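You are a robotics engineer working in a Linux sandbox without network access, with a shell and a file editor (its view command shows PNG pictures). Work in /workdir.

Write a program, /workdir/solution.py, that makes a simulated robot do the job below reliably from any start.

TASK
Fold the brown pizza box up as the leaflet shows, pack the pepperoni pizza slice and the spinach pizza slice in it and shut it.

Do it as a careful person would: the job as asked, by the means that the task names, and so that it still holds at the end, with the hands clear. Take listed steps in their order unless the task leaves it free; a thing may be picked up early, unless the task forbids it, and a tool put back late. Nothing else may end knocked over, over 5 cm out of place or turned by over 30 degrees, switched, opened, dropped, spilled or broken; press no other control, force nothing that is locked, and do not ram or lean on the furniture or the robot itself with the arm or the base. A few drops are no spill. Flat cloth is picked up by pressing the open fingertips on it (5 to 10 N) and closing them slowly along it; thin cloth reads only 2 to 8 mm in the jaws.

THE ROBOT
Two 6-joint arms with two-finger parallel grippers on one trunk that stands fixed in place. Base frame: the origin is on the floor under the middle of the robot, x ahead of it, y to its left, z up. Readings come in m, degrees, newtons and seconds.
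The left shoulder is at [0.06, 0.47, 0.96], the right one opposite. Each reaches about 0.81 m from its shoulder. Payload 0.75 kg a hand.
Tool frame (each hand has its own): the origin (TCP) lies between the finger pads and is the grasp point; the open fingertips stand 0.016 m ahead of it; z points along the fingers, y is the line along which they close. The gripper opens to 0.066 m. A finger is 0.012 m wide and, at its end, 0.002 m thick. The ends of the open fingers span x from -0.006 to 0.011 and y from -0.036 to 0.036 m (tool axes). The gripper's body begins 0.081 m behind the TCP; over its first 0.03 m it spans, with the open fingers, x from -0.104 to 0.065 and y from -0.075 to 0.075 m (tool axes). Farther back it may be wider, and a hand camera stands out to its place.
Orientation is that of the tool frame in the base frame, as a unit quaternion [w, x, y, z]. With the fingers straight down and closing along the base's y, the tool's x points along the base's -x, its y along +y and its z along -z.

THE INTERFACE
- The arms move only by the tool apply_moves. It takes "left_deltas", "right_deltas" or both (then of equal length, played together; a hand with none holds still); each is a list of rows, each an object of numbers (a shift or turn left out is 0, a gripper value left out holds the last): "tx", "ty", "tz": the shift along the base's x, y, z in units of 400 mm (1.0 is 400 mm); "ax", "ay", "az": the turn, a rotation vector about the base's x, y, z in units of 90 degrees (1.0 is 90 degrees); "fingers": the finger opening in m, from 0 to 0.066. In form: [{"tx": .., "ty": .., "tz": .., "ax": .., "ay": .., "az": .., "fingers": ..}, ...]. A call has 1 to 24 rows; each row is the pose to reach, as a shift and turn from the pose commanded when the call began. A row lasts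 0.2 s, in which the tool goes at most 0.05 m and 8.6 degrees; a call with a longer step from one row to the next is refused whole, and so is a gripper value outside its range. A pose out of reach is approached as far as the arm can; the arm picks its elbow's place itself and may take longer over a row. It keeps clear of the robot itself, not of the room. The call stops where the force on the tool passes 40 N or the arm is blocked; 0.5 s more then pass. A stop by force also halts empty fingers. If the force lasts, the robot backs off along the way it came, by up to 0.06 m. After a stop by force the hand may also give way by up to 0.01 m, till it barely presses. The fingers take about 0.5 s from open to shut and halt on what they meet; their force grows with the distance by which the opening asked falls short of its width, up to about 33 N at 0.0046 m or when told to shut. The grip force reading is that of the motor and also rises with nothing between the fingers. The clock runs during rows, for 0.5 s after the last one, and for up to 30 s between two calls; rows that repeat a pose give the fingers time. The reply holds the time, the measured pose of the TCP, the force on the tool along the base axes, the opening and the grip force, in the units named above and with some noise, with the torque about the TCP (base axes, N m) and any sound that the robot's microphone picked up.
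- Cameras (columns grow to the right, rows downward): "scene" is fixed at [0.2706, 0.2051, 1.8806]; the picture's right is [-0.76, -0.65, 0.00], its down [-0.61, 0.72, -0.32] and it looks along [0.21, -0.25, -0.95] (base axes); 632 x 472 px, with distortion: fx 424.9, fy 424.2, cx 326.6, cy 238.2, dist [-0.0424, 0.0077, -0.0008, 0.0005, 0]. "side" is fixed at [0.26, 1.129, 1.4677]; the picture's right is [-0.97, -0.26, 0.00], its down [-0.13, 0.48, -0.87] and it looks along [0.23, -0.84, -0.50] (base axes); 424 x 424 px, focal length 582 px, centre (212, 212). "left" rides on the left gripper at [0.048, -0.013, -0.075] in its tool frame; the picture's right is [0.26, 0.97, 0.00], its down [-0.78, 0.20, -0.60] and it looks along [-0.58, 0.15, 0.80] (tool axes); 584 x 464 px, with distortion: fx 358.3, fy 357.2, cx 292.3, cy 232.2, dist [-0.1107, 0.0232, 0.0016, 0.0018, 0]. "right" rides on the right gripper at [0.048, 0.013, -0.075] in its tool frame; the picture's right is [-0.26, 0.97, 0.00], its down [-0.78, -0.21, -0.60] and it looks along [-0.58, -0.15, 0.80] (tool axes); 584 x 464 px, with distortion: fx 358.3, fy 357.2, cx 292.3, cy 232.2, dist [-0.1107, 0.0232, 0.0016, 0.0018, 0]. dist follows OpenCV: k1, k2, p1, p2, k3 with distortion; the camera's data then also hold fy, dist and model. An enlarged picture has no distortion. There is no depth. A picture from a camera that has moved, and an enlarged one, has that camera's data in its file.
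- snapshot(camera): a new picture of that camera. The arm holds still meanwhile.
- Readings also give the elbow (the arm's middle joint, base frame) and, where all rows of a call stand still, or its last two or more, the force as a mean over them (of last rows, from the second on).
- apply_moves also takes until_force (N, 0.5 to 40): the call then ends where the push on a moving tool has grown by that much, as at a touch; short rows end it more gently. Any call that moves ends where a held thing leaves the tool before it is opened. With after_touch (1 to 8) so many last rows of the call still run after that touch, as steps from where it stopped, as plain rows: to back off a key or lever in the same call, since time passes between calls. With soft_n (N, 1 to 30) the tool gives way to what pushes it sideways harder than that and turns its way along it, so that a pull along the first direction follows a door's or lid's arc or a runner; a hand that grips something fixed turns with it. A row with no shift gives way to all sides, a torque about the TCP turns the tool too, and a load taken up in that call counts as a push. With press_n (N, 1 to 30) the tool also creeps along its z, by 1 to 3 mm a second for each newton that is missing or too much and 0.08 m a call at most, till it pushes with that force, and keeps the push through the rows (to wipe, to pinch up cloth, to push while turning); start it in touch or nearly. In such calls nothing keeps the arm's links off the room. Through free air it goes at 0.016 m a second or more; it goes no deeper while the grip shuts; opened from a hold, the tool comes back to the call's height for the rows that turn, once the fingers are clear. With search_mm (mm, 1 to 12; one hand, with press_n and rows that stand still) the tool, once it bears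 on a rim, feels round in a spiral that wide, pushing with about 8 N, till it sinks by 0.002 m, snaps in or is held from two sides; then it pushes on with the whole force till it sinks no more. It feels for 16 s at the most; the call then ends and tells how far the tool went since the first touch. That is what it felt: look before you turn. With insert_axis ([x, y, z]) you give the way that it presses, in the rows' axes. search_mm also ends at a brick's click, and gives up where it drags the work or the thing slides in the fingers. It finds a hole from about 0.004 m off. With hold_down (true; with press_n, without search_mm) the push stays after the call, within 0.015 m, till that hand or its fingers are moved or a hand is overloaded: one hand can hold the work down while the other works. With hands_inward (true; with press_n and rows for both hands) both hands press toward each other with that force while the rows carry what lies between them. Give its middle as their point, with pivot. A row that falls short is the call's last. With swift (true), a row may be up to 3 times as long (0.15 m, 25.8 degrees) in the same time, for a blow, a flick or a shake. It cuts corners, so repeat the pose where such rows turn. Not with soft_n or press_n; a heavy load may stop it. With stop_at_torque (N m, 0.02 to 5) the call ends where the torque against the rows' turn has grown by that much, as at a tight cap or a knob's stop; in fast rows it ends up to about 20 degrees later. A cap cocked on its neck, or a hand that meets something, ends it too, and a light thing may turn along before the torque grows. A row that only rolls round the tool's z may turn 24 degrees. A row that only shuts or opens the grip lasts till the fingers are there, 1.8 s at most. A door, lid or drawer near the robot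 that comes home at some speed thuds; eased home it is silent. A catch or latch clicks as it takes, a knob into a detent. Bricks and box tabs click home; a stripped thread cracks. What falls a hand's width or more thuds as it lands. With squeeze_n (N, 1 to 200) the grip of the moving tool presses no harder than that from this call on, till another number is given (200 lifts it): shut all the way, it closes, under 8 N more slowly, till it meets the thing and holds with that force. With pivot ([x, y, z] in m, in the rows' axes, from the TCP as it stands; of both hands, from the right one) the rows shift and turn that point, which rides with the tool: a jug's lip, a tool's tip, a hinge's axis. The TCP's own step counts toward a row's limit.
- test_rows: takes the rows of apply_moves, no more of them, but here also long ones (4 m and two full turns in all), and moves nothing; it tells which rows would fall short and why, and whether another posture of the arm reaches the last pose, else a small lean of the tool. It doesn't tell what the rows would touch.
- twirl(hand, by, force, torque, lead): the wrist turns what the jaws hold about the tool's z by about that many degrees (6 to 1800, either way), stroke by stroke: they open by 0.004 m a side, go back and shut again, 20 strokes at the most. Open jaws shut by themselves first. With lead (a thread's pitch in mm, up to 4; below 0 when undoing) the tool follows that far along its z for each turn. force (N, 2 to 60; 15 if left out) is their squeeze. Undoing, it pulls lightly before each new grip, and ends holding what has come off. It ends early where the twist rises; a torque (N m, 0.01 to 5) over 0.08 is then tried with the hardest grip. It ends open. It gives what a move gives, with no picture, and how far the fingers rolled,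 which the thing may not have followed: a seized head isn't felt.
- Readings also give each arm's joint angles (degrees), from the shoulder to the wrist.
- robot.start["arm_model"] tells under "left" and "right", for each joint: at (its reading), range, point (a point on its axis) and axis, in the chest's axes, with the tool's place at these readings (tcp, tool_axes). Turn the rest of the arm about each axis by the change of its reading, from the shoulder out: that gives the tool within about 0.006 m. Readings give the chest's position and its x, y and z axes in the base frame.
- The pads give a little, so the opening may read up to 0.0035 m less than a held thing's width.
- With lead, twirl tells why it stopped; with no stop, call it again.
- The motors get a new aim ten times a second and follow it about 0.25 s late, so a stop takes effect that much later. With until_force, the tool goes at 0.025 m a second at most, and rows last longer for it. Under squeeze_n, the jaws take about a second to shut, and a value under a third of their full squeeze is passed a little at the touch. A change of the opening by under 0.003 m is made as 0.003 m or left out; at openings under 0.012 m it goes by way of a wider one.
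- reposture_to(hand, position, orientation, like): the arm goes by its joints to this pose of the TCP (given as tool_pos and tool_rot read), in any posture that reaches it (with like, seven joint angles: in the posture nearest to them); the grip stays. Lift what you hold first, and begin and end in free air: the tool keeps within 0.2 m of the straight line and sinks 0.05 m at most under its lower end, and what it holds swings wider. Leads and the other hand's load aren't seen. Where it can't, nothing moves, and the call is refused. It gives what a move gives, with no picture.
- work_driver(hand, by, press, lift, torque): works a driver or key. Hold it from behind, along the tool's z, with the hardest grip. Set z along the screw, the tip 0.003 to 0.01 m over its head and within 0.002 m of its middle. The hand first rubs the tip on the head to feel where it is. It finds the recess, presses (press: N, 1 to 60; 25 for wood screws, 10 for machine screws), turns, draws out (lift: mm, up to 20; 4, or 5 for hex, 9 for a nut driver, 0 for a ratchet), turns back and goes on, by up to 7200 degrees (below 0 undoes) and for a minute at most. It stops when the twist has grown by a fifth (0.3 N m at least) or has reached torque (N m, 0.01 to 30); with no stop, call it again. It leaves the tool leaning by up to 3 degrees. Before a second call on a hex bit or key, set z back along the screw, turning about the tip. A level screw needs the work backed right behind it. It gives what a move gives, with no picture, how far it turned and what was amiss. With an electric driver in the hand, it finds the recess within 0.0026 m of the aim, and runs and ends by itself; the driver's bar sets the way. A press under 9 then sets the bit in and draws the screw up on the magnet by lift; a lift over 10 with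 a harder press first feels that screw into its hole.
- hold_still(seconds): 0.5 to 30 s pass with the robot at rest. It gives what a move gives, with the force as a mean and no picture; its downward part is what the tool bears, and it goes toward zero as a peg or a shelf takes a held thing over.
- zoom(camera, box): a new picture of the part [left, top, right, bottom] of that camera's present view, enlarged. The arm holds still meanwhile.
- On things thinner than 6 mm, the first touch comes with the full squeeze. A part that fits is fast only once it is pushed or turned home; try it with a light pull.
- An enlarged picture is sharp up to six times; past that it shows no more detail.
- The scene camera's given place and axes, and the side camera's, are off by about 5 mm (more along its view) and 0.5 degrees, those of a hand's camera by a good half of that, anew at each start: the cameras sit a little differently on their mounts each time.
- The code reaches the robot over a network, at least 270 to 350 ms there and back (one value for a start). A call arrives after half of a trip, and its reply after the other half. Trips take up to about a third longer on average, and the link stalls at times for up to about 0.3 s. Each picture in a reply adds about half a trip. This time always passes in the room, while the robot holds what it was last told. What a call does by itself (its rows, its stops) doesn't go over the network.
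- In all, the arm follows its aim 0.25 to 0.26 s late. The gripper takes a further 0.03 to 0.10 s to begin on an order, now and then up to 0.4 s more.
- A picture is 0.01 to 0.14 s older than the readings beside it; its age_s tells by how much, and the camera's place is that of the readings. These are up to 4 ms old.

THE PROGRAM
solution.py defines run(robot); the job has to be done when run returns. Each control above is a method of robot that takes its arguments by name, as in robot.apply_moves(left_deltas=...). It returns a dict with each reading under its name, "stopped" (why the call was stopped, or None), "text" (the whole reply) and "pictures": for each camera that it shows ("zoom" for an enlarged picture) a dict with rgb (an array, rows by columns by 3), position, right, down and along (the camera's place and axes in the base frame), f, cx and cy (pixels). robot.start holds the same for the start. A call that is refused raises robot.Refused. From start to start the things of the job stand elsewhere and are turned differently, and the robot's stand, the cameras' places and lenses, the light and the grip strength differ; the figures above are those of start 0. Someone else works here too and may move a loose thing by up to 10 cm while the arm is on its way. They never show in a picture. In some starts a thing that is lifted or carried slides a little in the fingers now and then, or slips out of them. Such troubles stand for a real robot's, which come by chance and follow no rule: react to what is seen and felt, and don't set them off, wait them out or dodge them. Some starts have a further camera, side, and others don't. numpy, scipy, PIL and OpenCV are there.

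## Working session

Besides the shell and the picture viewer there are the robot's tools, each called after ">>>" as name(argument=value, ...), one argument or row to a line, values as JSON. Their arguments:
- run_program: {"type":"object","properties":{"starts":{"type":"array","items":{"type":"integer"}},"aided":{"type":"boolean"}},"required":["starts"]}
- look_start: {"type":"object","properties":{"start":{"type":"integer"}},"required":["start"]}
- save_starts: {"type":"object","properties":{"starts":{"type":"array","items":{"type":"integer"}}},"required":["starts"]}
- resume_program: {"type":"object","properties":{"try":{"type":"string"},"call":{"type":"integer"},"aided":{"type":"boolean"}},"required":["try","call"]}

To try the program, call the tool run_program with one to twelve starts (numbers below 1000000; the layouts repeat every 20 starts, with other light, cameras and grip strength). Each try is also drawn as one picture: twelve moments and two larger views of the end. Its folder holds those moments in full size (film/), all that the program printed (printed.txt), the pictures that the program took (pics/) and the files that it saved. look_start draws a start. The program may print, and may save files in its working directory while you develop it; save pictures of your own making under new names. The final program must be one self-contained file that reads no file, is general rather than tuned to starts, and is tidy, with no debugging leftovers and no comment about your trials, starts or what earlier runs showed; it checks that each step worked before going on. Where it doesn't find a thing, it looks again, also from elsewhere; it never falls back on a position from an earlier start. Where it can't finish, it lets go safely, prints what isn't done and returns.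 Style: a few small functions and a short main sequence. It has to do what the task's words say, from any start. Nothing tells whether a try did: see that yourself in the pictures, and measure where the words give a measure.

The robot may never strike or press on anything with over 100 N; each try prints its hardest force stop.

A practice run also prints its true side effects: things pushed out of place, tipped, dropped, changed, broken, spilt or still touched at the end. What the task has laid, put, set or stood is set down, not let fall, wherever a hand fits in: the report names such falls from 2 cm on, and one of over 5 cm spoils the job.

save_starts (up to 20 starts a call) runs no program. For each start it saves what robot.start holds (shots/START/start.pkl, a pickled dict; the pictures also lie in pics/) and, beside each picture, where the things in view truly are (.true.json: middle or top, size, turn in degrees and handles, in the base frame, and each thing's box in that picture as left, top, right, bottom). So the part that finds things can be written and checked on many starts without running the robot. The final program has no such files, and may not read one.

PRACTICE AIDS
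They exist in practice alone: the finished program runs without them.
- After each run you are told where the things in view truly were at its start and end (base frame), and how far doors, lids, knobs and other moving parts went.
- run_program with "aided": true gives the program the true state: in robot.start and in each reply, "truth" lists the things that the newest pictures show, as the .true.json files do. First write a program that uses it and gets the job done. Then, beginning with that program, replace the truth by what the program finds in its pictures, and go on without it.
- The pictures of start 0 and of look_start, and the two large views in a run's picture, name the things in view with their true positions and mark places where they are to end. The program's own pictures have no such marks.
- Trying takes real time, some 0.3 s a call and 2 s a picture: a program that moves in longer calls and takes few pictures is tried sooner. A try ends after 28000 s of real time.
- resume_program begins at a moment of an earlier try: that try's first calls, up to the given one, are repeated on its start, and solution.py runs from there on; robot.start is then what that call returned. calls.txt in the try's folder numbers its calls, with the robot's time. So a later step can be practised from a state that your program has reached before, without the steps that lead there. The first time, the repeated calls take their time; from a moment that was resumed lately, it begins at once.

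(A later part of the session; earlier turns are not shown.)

View /workdir/pics/m.png

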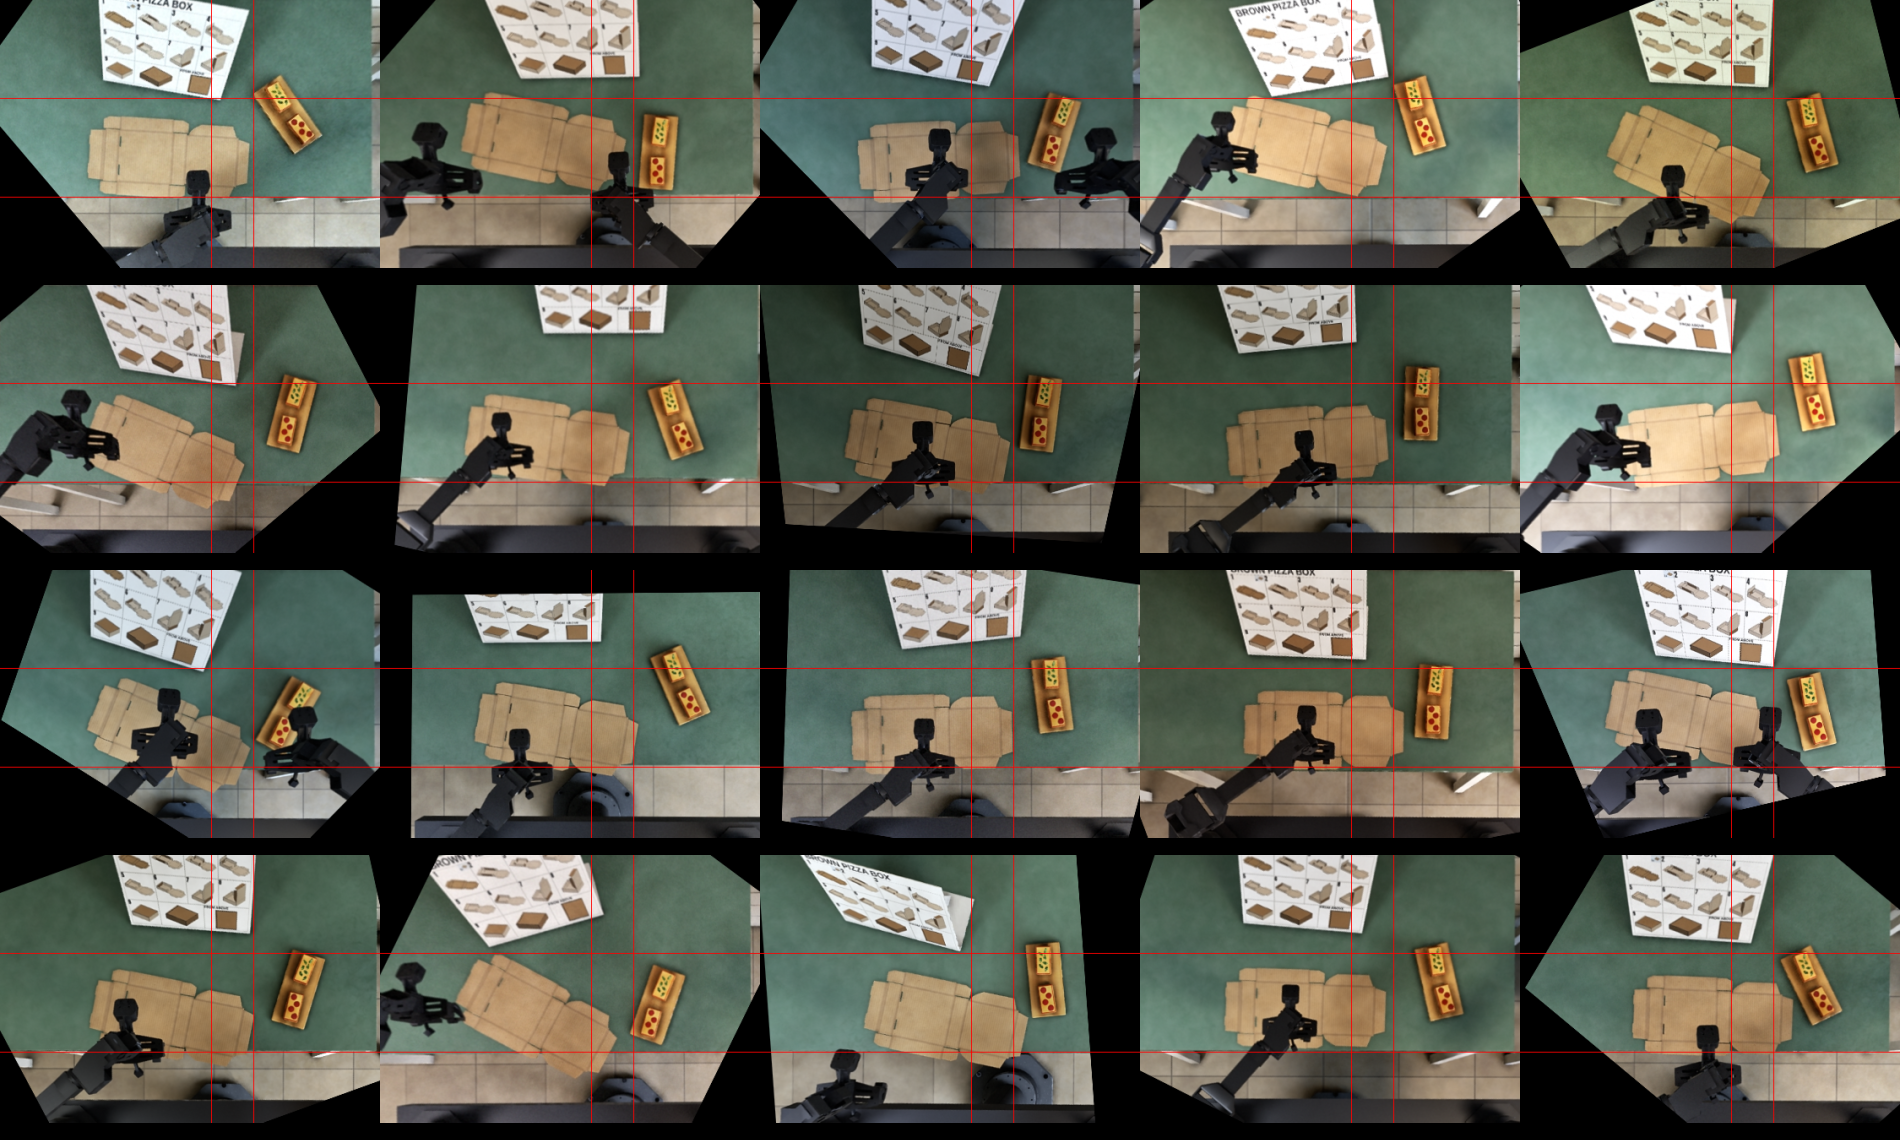

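View /workdir/pics/n.png

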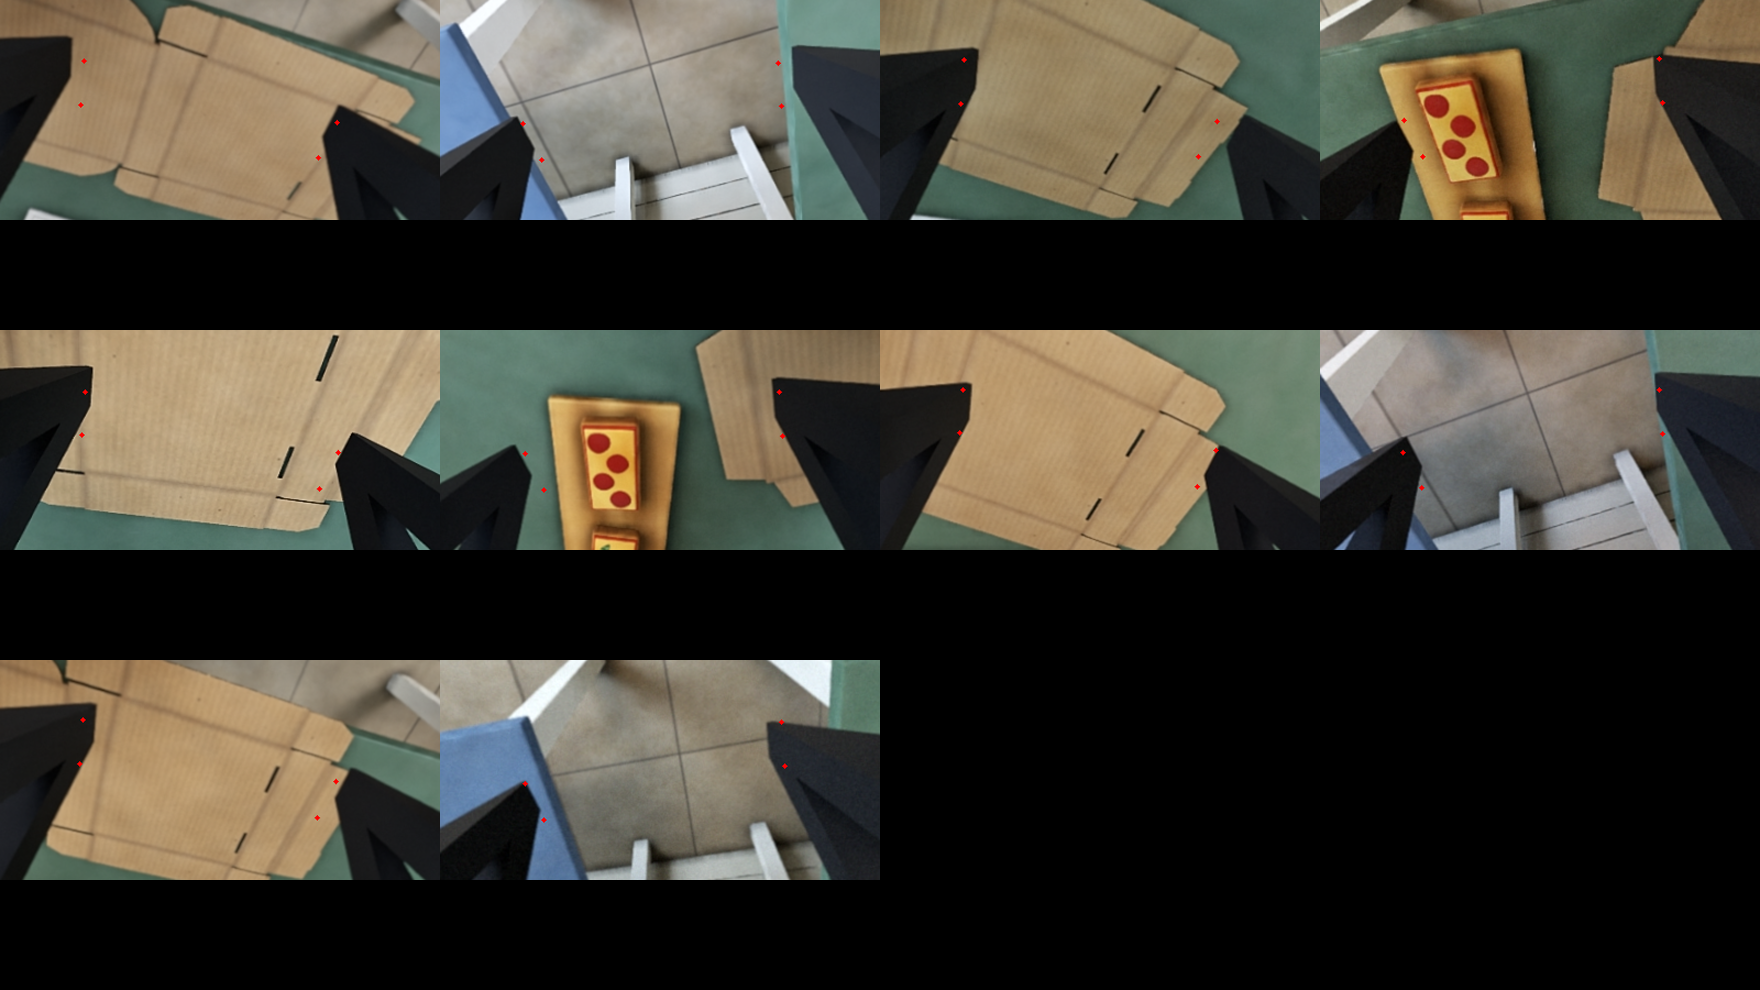

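```bash
cd /workdir; ls; ls dev runs; cat dev/lib.py
```

```text
dev
pics
runs
shots
solution.py
start0
dev:
an1.py
an2.py
an3.py
an4.py
an5.py
an6.py
box.py
e1.py
e2.py
e3.py
e4.py
e5.py
e6.py
l.sh
lib.py
mk.sh
mont.py
off.py

runs:
002_start14
003_start14
004_start19
005_start19
006_start14
006_start19
007_start19
007_start39
008_start19
import json, pickle, builtins
import cv2
import numpy as np
from scipy.spatial.transform import Rotation
np.set_printoptions(precision=4, suppress=True, linewidth=200)
_log = open('log.txt', 'w')
def print(*a): builtins.print(*a, file=_log, flush=True)
A = np.array
def unit(v): v = A(v, float); return v / np.linalg.norm(v)
def turn(v): return cv2.Rodrigues(np.radians(A(v, float)))[0]
def angle_of(R): return np.degrees(Rotation.from_matrix(R).as_rotvec())
def Rz(a): return turn([0, 0, a])
def frame(z, y):
    z = unit(z); y = A(y, float); y = unit(y - z * (y @ z)); return np.c_[np.cross(y, z), y, z]
def tilt(az, el):
    az, el = np.radians([az, el]); return A([np.cos(el) * np.cos(az), np.cos(el) * np.sin(az), -np.sin(el)])
DOWN = np.diag([-1., 1, -1])
TIP = 0.016
JOINTS = [0, 1, 3, 4, 5, 6]
LAG = A([.11, .58, .45, .13, .22, .1])
STIFF = A([72., 220, 170, 60, 65, 12])

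class Arm:
    def __init__(s, name, model, reply):
        s.name = name
        s.axis, s.point, s.zero, s.range = (A(model[k], float)[JOINTS] for k in ('axis', 'point', 'at', 'range'))
        s.axis /= np.linalg.norm(s.axis, axis=1)[:, None]
        s.point += reply['chest position']
        s.tcp = A(model['tcp']) + reply['chest position'], Rotation.from_matrix(A(model['tool_axes']).T).as_matrix()
        s.read(reply)
        s.cmd = s.goal = s.pos, s.rot
        s.q, s.play, s.bias = s.joints.copy(), np.zeros(6), np.zeros(6)
        s.push, s.fingers = np.zeros(3), s.width
    def read(s, r):
        n = s.name
        s.pos, s.rot = A(r[n + '_tool_pos']), Rotation.from_quat(np.roll(r[n + '_tool_rot'], -1)).as_matrix()
        s.joints, s.width = A(r[n + '_joint angles'])[JOINTS], r[n + '_gripper_width']
        s.force, s.torque = A(r[n + '_wrist_force']), A(r[n + '_wrist_torque'])
    def forward(s, q):
        R, t, axes, points = np.eye(3), np.zeros(3), [], []
        for a, p, d in zip(s.axis, s.point, q - s.zero):
            axes.append(R @ a); points.append(R @ p + t)
            Q = turn(a * d); t = t + R @ (p - Q @ p); R = R @ Q
        p = R @ s.tcp[0] + t
        return p, R @ s.tcp[1], np.radians(np.c_[np.cross(axes, p - A(points)), np.degrees(axes)].T)
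    def solve(s, p, R, q):
        w = A([1, 1, 1, .003, .003, .003])
        for _ in range(30):
            p0, R0, J = s.forward(q); e = np.r_[p - p0, angle_of(R @ R0.T)] * w
            if np.linalg.norm(e) < 1e-4: break
            J = J * w[:, None]
            d = np.linalg.solve(J.T @ J + 2e-8 * np.eye(6), J.T @ e)
            q = np.clip(q + d * min(1, 20 / max(abs(d).max(), 1e-9)), *s.range.T)
        return q, np.linalg.norm(e)
    def command(s, p, R, push):
        q, miss = s.solve(p, R, s.q)
        if miss > .002: print('MISS', s.name, p, round(miss, 4), q.round(0))
        s.play = np.clip(s.play + (q - s.q) / .15, -1, 1); s.q = q
        J = s.forward(q)[2]
        d = J @ (LAG * s.play + np.degrees(np.degrees(J[:3].T @ push) / STIFF)) + s.bias
        return p + d[:3], turn(d[3:]) @ R
    def error(s): return np.r_[s.goal[0] - s.pos, angle_of(s.goal[1] @ s.rot.T)]

class Bot:
    def __init__(s, robot, state=None):
        s.r = robot; s.last = robot.start; s.n = 0
        if state: s.arms = state
        else: s.arms = {h: Arm(h, robot.start['arm_model'][h], robot.start) for h in ('left', 'right')}
        s.left, s.right = s.arms['left'], s.arms['right']
    def move(s, step=0.035, astep=6., hold=0, learn=False, opts={}, **paths):
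        """paths: hand -> list of (pos, R, fingers, push), played together, waypoint by waypoint"""
        paths = {h: (p if isinstance(p, list) else [p]) for h, p in paths.items()}
        cur = {h: s.arms[h].goal + (s.arms[h].fingers, s.arms[h].push) for h in paths}
        seq = {h: [] for h in paths}
        for k in range(max(map(len, paths.values()))):
            tg = {}
            for h, p in paths.items():
                w = tuple(p[min(k, len(p) - 1)]) + (None,) * 3
                tg[h] = tuple(cur[h][i] if w[i] is None else A(w[i], float) for i in range(4))
            rv = {h: angle_of(tg[h][1] @ cur[h][1].T) for h in paths}
            n = int(np.ceil(max(max(np.linalg.norm(tg[h][0] - cur[h][0]) / step, np.linalg.norm(rv[h]) / astep, np.linalg.norm(tg[h][3] - cur[h][3]) / 3, 1e-3) for h in paths)))
            for h in paths:
                c, t = cur[h], tg[h]
                for f in np.arange(1, n + 1) / n:
                    seq[h].append((c[0] + f * (t[0] - c[0]), turn(f * rv[h]) @ c[1], c[2] + f * (t[2] - c[2]), c[3] + f * (t[3] - c[3])))
                cur[h] = t
        for h in paths: seq[h] += [seq[h][-1]] * hold
        for a in range(0, len(seq[h]), 24):
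            kw = {}
            for h in paths:
                arm = s.arms[h]; p0, R0 = arm.cmd; rows = []
                for p, R, f, push in seq[h][a:a + 24]:
                    arm.cmd = arm.command(p, R, push)
                    row = dict(zip(('tx', 'ty', 'tz', 'ax', 'ay', 'az'), map(float, np.r_[(arm.cmd[0] - p0) / .4, angle_of(arm.cmd[1] @ R0.T) / 90])))
                    if abs(f - arm.fingers) > 1e-6: row['fingers'] = float(np.clip(f, 0, 0.066))
                    rows.append(row); arm.goal, arm.fingers, arm.push = (p, R), f, push
                kw[h + '_deltas'] = rows
            s.last = s.r.apply_moves(**kw, **opts); s.n += 1
            for arm in s.arms.values(): arm.read(s.last)
            extra = [l for l in s.last['text'].split('\n') if not l.startswith(('t:', 'stops so far', 'left_', 'right_', 'chest', 'left joints', 'right joints'))]
            if extra: print('TEXT', s.n, extra)
            if s.last['stopped']:
                print('STOP', s.n, s.last['stopped'])
                for h in paths:
                    arm = s.arms[h]; arm.cmd = arm.goal = arm.pos, arm.rot; arm.q = arm.joints.copy(); arm.push = np.zeros(3); arm.play *= 0
                return False
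        if learn:
            for h in paths: s.arms[h].bias = s.arms[h].bias + s.arms[h].error()
        return True
    def show(s, tag='', hs=('left', 'right')):
        for h in hs:
            a = s.arms[h]; e = -a.error()
            print(f"[{s.n}] {tag} {h[0]} p{a.pos} err{(e[:3] * 1000).round(1)} r{e[3:].round(1)} F{a.force} w{a.width}")
    def snap(s, cam):
        r = s.r.snapshot(camera=cam); s.n += 1; s.seen = r
        return r['pictures'][cam]
    def zoom_at(s, cam, p, size):
        pic = s.cams[cam]
        d = A(p) - pic['position']; z = d @ pic['along']
        u = pic['cx'] + pic['f'] * (d @ pic['right']) / z; v = pic['cy'] + pic['f'] * (d @ pic['down']) / z
        H, W = pic['rgb'].shape[:2]; w = min(pic['f'] * size / z / 2, W / 2); h = w * H / W
        u = np.clip(u, w, W - w); v = np.clip(v, h, H - h)
        r = s.r.zoom(camera=cam, box=[int(u - w), int(v - h), int(u + w), int(v + h)]); s.n += 1; s.seen = r
        return r['pictures']['zoom']
def truth(r): return {t['name'].replace('brown pizza box ', ''): t for t in r.get('truth', [])}
def angles(r): return {n: t['now'] for n, t in truth(r).items() if 'now' in t}
def short(r): return ' '.join(f"{''.join(w[0] for w in n.split())}={v:.0f}" for n, v in sorted(angles(r).items()) if abs(v) > .5)
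def boxframe(t):
    c = A(t['brown pizza box']['centre']); c[2] = 0.74
    return c, Rz(t['brown pizza box']['yaw'] - 180)
def at(p, R, f=0., side=0, push=(0, 0, 0)):
    """pose that puts the finger tip (side -1/+1: that finger, 0: middle) at p"""
    return (A(p) - R @ A([0, side * (f / 2 + 0.001), TIP]), R, f, A(push, float))
```

```bash
cd /workdir; cat dev/box.py; cat dev/off.py; cat dev/an4.py; cat dev/mont.py; cat dev/mk.sh dev/l.sh
```

```text
# ---- box model (mm in the flat blank; X across, Y toward the front wall)
def both(half): return half + [(-x, y) for x, y in half[::-1]]
PANELS = {
    'base': (None, None, both([(91.5, -96.7), (91.5, 96.5)])),
    'front wall': ('base', (0, 96.5, 1, 0), both([(92.9, 96.5), (92.9, 144.6)])),
    'wall top': ('front wall', (0, 144.6, 1, 0), both([(88.5, 144.6), (88.5, 151.4)])),
    'inner wall': ('wall top', (0, 151.4, 1, 0), both([(88.5, 151.4), (85.1, 196.7), (67.7, 196.7), (65.3, 199.7), (35, 199.7), (32.7, 196.7)])),
    'back wall': ('base', (0, -96.7, -1, 0), both([(91.5, -144.8), (91.5, -96.7)])),
    'lid': ('back wall', (0, -144.8, -1, 0), both([(87.3, -327.5), (87.3, -144.8)])),
    'lid flap': ('lid', (0, -327.5, -1, 0), both([(69.8, -367.3), (81.6, -327.5)])),
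}
for side, k in (('left', 1), ('right', -1)):
    for name, parent, (x, y, ax, ay), outline in (
            ('side', 'base', (91.5, 0, 0, -1), [(91.5, -93.4), (139.6, -93.4), (139.6, 93.4), (91.5, 93.4)]),
            ('front ear', side + ' side', (0, 93.4, 1, 0), [(95.1, 93.4), (137.4, 93.4), (137.4, 132.6), (127.4, 152.3), (95.1, 152.3)]),
            ('back ear', side + ' side', (0, -93.4, -1, 0), [(95.1, -148.7), (127.2, -148.7), (137.3, -129.3), (137.3, -93.4), (95.1, -93.4)]),
            ('lid wing', 'lid', (87.3, 0, 0, -1), [(87.3, -321.7), (126.6, -305.7), (126.6, -195.5), (119, -180), (110.7, -167), (96.7, -154.4), (87.3, -151.5)])):
        PANELS[f'{side} {name}'] = (parent, (k * x, y, ax, k * ay), [(k * u, v) for u, v in outline][::k])
HALF = 0.0015

def placed(folds):
    """panel -> (R, t): flat blank coordinates (mid-plane at z = 0) to box coordinates"""
    out = {'base': (np.eye(3), A([0, 0, HALF]))}
    for name, (parent, hinge, _) in PANELS.items():
        if parent:
            R, t = out[parent]; p = A([hinge[0], hinge[1], 0]) / 1000
            Q = turn(A([hinge[2], hinge[3], 0]) * folds.get(name, 0.))
            out[name] = R @ Q, t + R @ (p - Q @ p)
    return out
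OUTLINE = {n: A(v[2], float) / 1000 for n, v in PANELS.items()}
def inside(name, xy):
    poly = OUTLINE[name]; a, b = poly[:, None], np.roll(poly, -1, 0)[:, None]
    with np.errstate(all='ignore'):
        cross = ((a[..., 1] > xy[:, 1]) != (b[..., 1] > xy[:, 1])) & (xy[:, 0] < a[..., 0] + (xy[:, 1] - a[..., 1]) * (b[..., 0] - a[..., 0]) / (b[..., 1] - a[..., 1]))
    return cross.sum(0) % 2 == 1
def rim(name, gap=.004):
    poly = OUTLINE[name]; pts, out = [], []
    for a, b in zip(poly, np.roll(poly, -1, 0)):
        L = np.linalg.norm(b - a); n = int(L / gap)
        if n > 1:
            pts += [a + (b - a) * (i + .5) / n for i in range(n)]; out += [A([b[1] - a[1], a[0] - b[0]]) / L] * n
    pts, out = A(pts), A(out)
    free = ~np.any([inside(m, pts + .001 * out) for m in PANELS], 0)
    return np.c_[pts, np.zeros(len(pts))][free], np.c_[out, np.zeros(len(pts))][free]
RIM = {n: rim(n) for n in PANELS}

class View:
    def __init__(s, pic):
        s.R = Rotation.from_matrix(np.c_[pic['right'], pic['down'], pic['along']]).as_matrix(); s.p = A(pic['position'], float)
        s.K = A([[pic['f'], 0, pic['cx'] - .5], [0, pic.get('fy', pic['f']), pic['cy'] - .5], [0, 0, 1.]])
        s.rgb = np.ascontiguousarray(pic['rgb'])
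        if pic.get('dist') is not None: s.rgb = cv2.undistort(s.rgb, s.K, A(pic['dist'], float))
    def project(s, P, R=None, p=None):
        d = (P - (s.p if p is None else p)) @ (s.R if R is None else R)
        return d[..., :2] / np.maximum(d[..., 2:], 1e-3) * s.K[[0, 1], [0, 1]] + s.K[:2, 2]
import os,sys,glob
_d=os.getcwd(); os.chdir('/tmp')
exec(open('/workdir/dev/lib.py').read()); exec(open('/workdir/dev/box.py').read())
os.chdir(_d); print=builtins.print
def load(f):
    f=f[:-4] if f.endswith('.png') else f
    pic=json.load(open(f+'.json')); pic['rgb']=cv2.imread(f+'.png')[...,::-1]; return pic
def mont(ims,cols,w,name='/workdir/pics/m.png'):
    h=w*3//4; W=np.zeros((h*-(-len(ims)//cols),w*cols,3),'u1')
    for i,m in enumerate(ims):
        k=min(w/m.shape[1],h/m.shape[0]); m=cv2.resize(m,None,fx=k,fy=k,interpolation=cv2.INTER_AREA if k<1 else cv2.INTER_CUBIC)[:h,:w]
        W[h*(i//cols):h*(i//cols)+m.shape[0],w*(i%cols):w*(i%cols)+m.shape[1]]=m
    cv2.imwrite(name,W[...,::-1])
exec(open('/workdir/dev/off.py').read())
from scipy.optimize import least_squares
from scipy.ndimage import map_coordinates, gaussian_filter
P0=np.vstack([RIM[n][0] for n in RIM])+[0,0,.003]; N0=np.vstack([RIM[n][1] for n in RIM])
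def fitflat(v,c,B,pivot):
    im=gaussian_filter(v.rgb.astype(float),(.8,.8,0)); r,g,b=im[...,0],im[...,1],im[...,2]
    S=2*r-g-.5*b; green=(g>1.12*r)&(g>25); brown=(r>1.08*g)&(r>70)
    P=c+P0@B.T; N=N0@B.T; x=np.zeros(6)
    def pose(x):
        Q=turn(x[3:]); return Q@v.R,pivot+Q@(v.p-pivot)+x[:3]/1000
    for rng in (45,35,25,18,12,8,5,4,3):
        R,p=pose(x); u=v.project(P,R,p); t=v.project(P+.001*np.cross([0,0,1],N),R,p)-u; n=np.c_[t[:,1],-t[:,0]]; n/=np.linalg.norm(n,axis=1)[:,None]+1e-9
        n*=np.sign(((v.project(P+.001*N,R,p)-u)*n).sum(1))[:,None]
        ok=((P-p)@R[:,2]>.03)&(u>3).all(1)&(u<[580,460]).all(1)
        d=np.arange(-rng-8,rng+8.1,.5); L=u[:,None]+d[:,None]*n[:,None]
        get=lambda I,o=1: map_coordinates(I.astype(float),[L[...,1],L[...,0]],order=o)
        s=get(S); G=(np.roll(s,2,1)-np.roll(s,-2,1))*(np.roll(get(brown,0),6,1))*np.maximum(np.roll(get(green,0),-8,1),np.roll(get(green,0),-15,1)); G[:,:16]=0; G[:,-16:]=0
        k=(G*np.exp(-(d/rng)**2/2)).argmax(1); ok&=G[np.arange(len(k)),k]>25
        tg=u+d[k][:,None]*n
        f=lambda x: np.r_[((v.project(P[ok],*pose(x))-tg[ok])*n[ok]).sum(1),x[:3]/8*rng/4,x[3:]/4*rng/4]
        sol=least_squares(f,x,loss='cauchy',f_scale=rng/4); x=sol.x
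    sd=np.sqrt(np.diag(np.linalg.inv(sol.jac.T@sol.jac)))
    o=v.rgb.copy()
    for q,k in zip(v.project(P,*pose(x)),ok):
        if abs(q).max()<2000: cv2.circle(o,tuple(q.round().astype(int).tolist()),2,(255,0,0) if k else (0,0,255),-1)
    return x,sd,ok.sum(),np.median(abs(sol.fun[:-6])),o
if __name__=='__main__':
  ims=[]
  for run in ['007_start19','007_start39']:
    for h,sg in (('left',1),('right',-1)):
      for f in sorted(glob.glob(f'runs/{run}/pics/*_{h}.png'))[1:]:
        v=View(load(f)); M=np.c_[[.26*sg,.97,0],[-.78,.2*sg,-.6],[-.58,.15*sg,.8]]; Rt=v.R@Rotation.from_matrix(M).as_matrix().T; tcp=v.p-Rt@A([.048,-.013*sg,-.075])
        x,sd,n,res,o=fitflat(v,A([.475,.14,.74]),Rz(-2),tcp); ims.append(o)
        if sd[:3].max()<2 and n>40: print(f[9:16],f[-13:-4],tcp.round(2),'z',Rt[:,2].round(1),'d',x[:3].round(1),'r',x[3:].round(1),'| tool d',(Rt.T@x[:3]).round(1),'r',(Rt.T@x[3:]).round(1),'sd',sd[:3].max().round(1),n,res.round(2))
  mont(ims[:28],7,270)
#!/usr/bin/env python3
"""mont.py RUN [cols] [scale] pattern... -> pics/m.png"""
import sys,glob,os
from PIL import Image,ImageDraw
run=sorted(glob.glob(f'/workdir/runs/{sys.argv[1]}*'))[-1] if sys.argv[1]!='last' else sorted(glob.glob('/workdir/runs/*'),key=os.path.getmtime)[-1]
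cols=int(sys.argv[2]); w=int(sys.argv[3])
fs=[]
for p in sys.argv[4:] or ['pics/*']:
    fs+=[f for f in sorted(glob.glob(f'{run}/{p}.png')) if '000_' not in f]
fs=sorted(set(fs))
h=w*3//4; rows=-(-len(fs)//cols)
W=Image.new('RGB',(w*cols,h*rows))
for i,f in enumerate(fs):
    m=Image.open(f).convert('RGB'); k=min(w/m.width,h/m.height); m=m.resize((int(m.width*k),int(m.height*k)),Image.LANCZOS)
    d=ImageDraw.Draw(m); d.rectangle([0,0,90,12],fill=0); d.text((2,0),os.path.basename(f)[:-4],fill=(255,255,0))
    W.paste(m,(w*(i%cols),h*(i//cols)))
W.save('/workdir/pics/m.png'); print(run,len(fs))
#!/bin/bash
cd /workdir; cat dev/lib.py "$@" > solution.py
#!/bin/bash
cd /workdir; d=$(ls -dt runs/* | head -1); f=$(find $d -name log.txt); cat $f
```

View /workdir/start0/pics/000_scene.png

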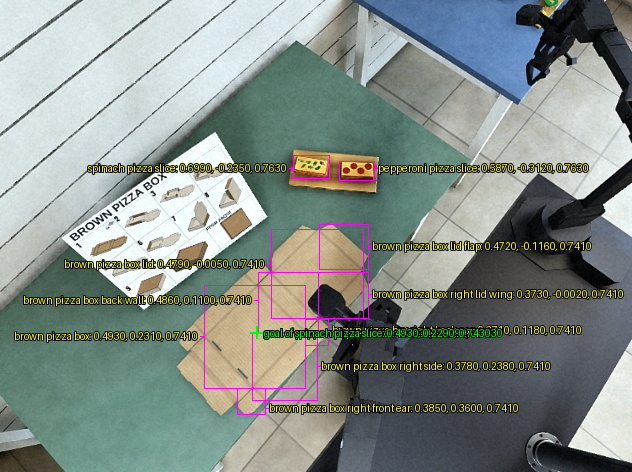

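View /workdir/start0/pics/000_side.png

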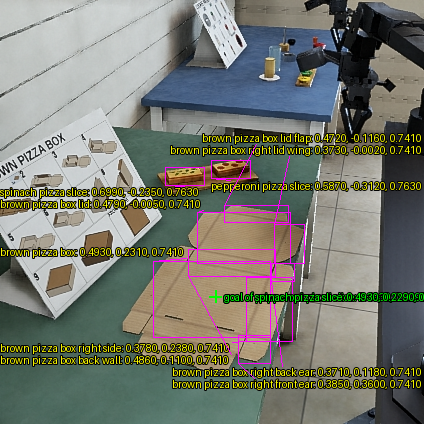

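```bash
cd /workdir; cat dev/e6.py; cat dev/e3.py; ls pics; cat shots/0/pics/000_scene.true.json | head -c 5000
```

```text
def run(robot):
    b=Bot(robot); con=[]
    for h,sg in (('left',1),('right',-1)):
        o='left' if h=='right' else 'right'; arm=b.arms[h]
        for p,az,el in (([.5,.4,.74],0,85),([.62,.35,.74],-20,55),([.45,.42,.74],-80,55)) if sg>0 else (([.45,-.47,.74],0,80),([.45,.1,.743],55,50)):
            R=frame(tilt(az,el),Rz(az)@A([0,1,0])); p=A(p)
            b.move(**{h:[(arm.goal[0]*[1,1,0]+[0,0,.92],),at(p+[0,0,.15],R),at(p+[0,0,.03],R)]},learn=True)
            b.move(**{h:at(p+[0,0,.015],R)},step=.005,learn=True); b.show('free',[h])
            b.move(**{h:at(p,R,push=[0,0,-5])},step=.005)
            for F in ([0,0,-15],[6,0,-15],[-6,0,-15],[0,0,-15],[0,6,-15],[0,-6,-15],[0,0,-15],[0,0,-22],[0,0,-5]):
                b.move(**{h:at(p,R,push=F)},hold=3); b.show(str(F),[h])
                con.append((h,arm.cmd,arm.bias,arm.pos,arm.rot,arm.joints,arm.force,arm.torque,arm.forward(arm.joints)[2]))
            b.move(**{h:at(p+[0,0,.15],R)},learn=True)
        pickle.dump(con,open('rec.pkl','wb'))
        if sg>0: b.move(left=([.3,.45,1.],DOWN))
def run(robot):
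    b=Bot(robot); b.cams={'side':b.snap('side')}
    p,R=b.cmd['left']; p=p.copy()
    for i in range(12):
        p=p+A([0,-0.001*(i>3)*(i-3),0.007])
        b.move(left=(p,R),step=0.002); b.show(f'up{i}',['left'])
        if i%2: b.zoom_at('side',[0.49,0.3,0.77],0.3); print(short(b.seen),truth(b.seen)['brown pizza box']['centre'])
    print(b.last['text'])
a.png
all.png
b.png
m.png
n.png
rect.png
{"time_s": 0.0, "things": [{"name": "brown pizza box", "centre": [0.493, 0.231, 0.741], "size": [0.183, 0.193, 0.003], "yaw": 177.0, "tilt": 0, "foot_top_z": [0.74, 0.743], "box": [204, 285, 305, 388]}, {"name": "pepperoni pizza slice", "centre": [0.587, -0.312, 0.763], "size": [0.052, 0.1, 0.022], "yaw": -53.0, "tilt": 0, "foot_top_z": [0.752, 0.773], "box": [339, 161, 374, 180]}, {"name": "brown pizza box inside", "top": [0.493, 0.229, 0.743], "size": [0.156, 0.156], "yaw": 177.0}, {"name": "spinach pizza slice", "centre": [0.699, -0.235, 0.763], "size": [0.052, 0.1, 0.022], "yaw": -60.0, "tilt": 0, "foot_top_z": [0.752, 0.773], "box": [293, 155, 329, 178]}, {"name": "brown pizza box right back ear", "centre": [0.371, 0.118, 0.741], "handles": [[0.374, 0.097, 0.741]], "moves": "turns", "axis": [-1.0, 0.06, 0.0], "pivot": [0.371, 0.145, 0.741], "now": 0.0, "shut_open": [90.0, 0.0], "box": [305, 319, 328, 345]}, {"name": "brown pizza box right lid wing", "centre": [0.373, -0.002, 0.741], "handles": [[0.359, -0.012, 0.741]], "moves": "turns", "axis": [0.06, 1.0, 0.0], "pivot": [0.392, 0.0, 0.741], "now": 0.0, "shut_open": [90.0, 0.0], "box": [318, 272, 368, 318]}, {"name": "brown pizza box right side", "centre": [0.378, 0.238, 0.741], "moves": "turns", "axis": [0.06, 1.0, 0.0], "pivot": [0.402, 0.236, 0.741], "now": 0.0, "shut_open": [90.0, 0.0], "box": [252, 333, 317, 400]}, {"name":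 "brown pizza box back wall", "centre": [0.486, 0.11, 0.741], "moves": "turns", "axis": [-1.0, 0.06, 0.0], "pivot": [0.487, 0.134, 0.741], "now": -0.0, "shut_open": [90.0, 0.0], "box": [258, 272, 318, 332]}, {"name": "brown pizza box lid", "centre": [0.479, -0.005, 0.741], "moves": "turns", "axis": [-1.0, 0.06, 0.0], "pivot": [0.484, 0.086, 0.741], "now": 0.0, "shut_open": [90.0, 0.0], "box": [271, 229, 363, 318]}, {"name": "brown pizza box right front ear", "centre": [0.385, 0.36, 0.741], "handles": [[0.391, 0.382, 0.741]], "moves": "turns", "axis": [1.0, -0.06, 0.0], "pivot": [0.383, 0.331, 0.741], "now": -0.0, "shut_open": [90.0, 0.0], "box": [237, 388, 265, 414]}, {"name": "brown pizza box lid flap", "centre": [0.472, -0.116, 0.741], "handles": [[0.472, -0.128, 0.741]], "moves": "turns", "axis": [-1.0, 0.06, 0.0], "pivot": [0.473, -0.096, 0.741], "now": 0.0, "shut_open": [90.0, 0.0], "box": [319, 224, 368, 269]}]}
```

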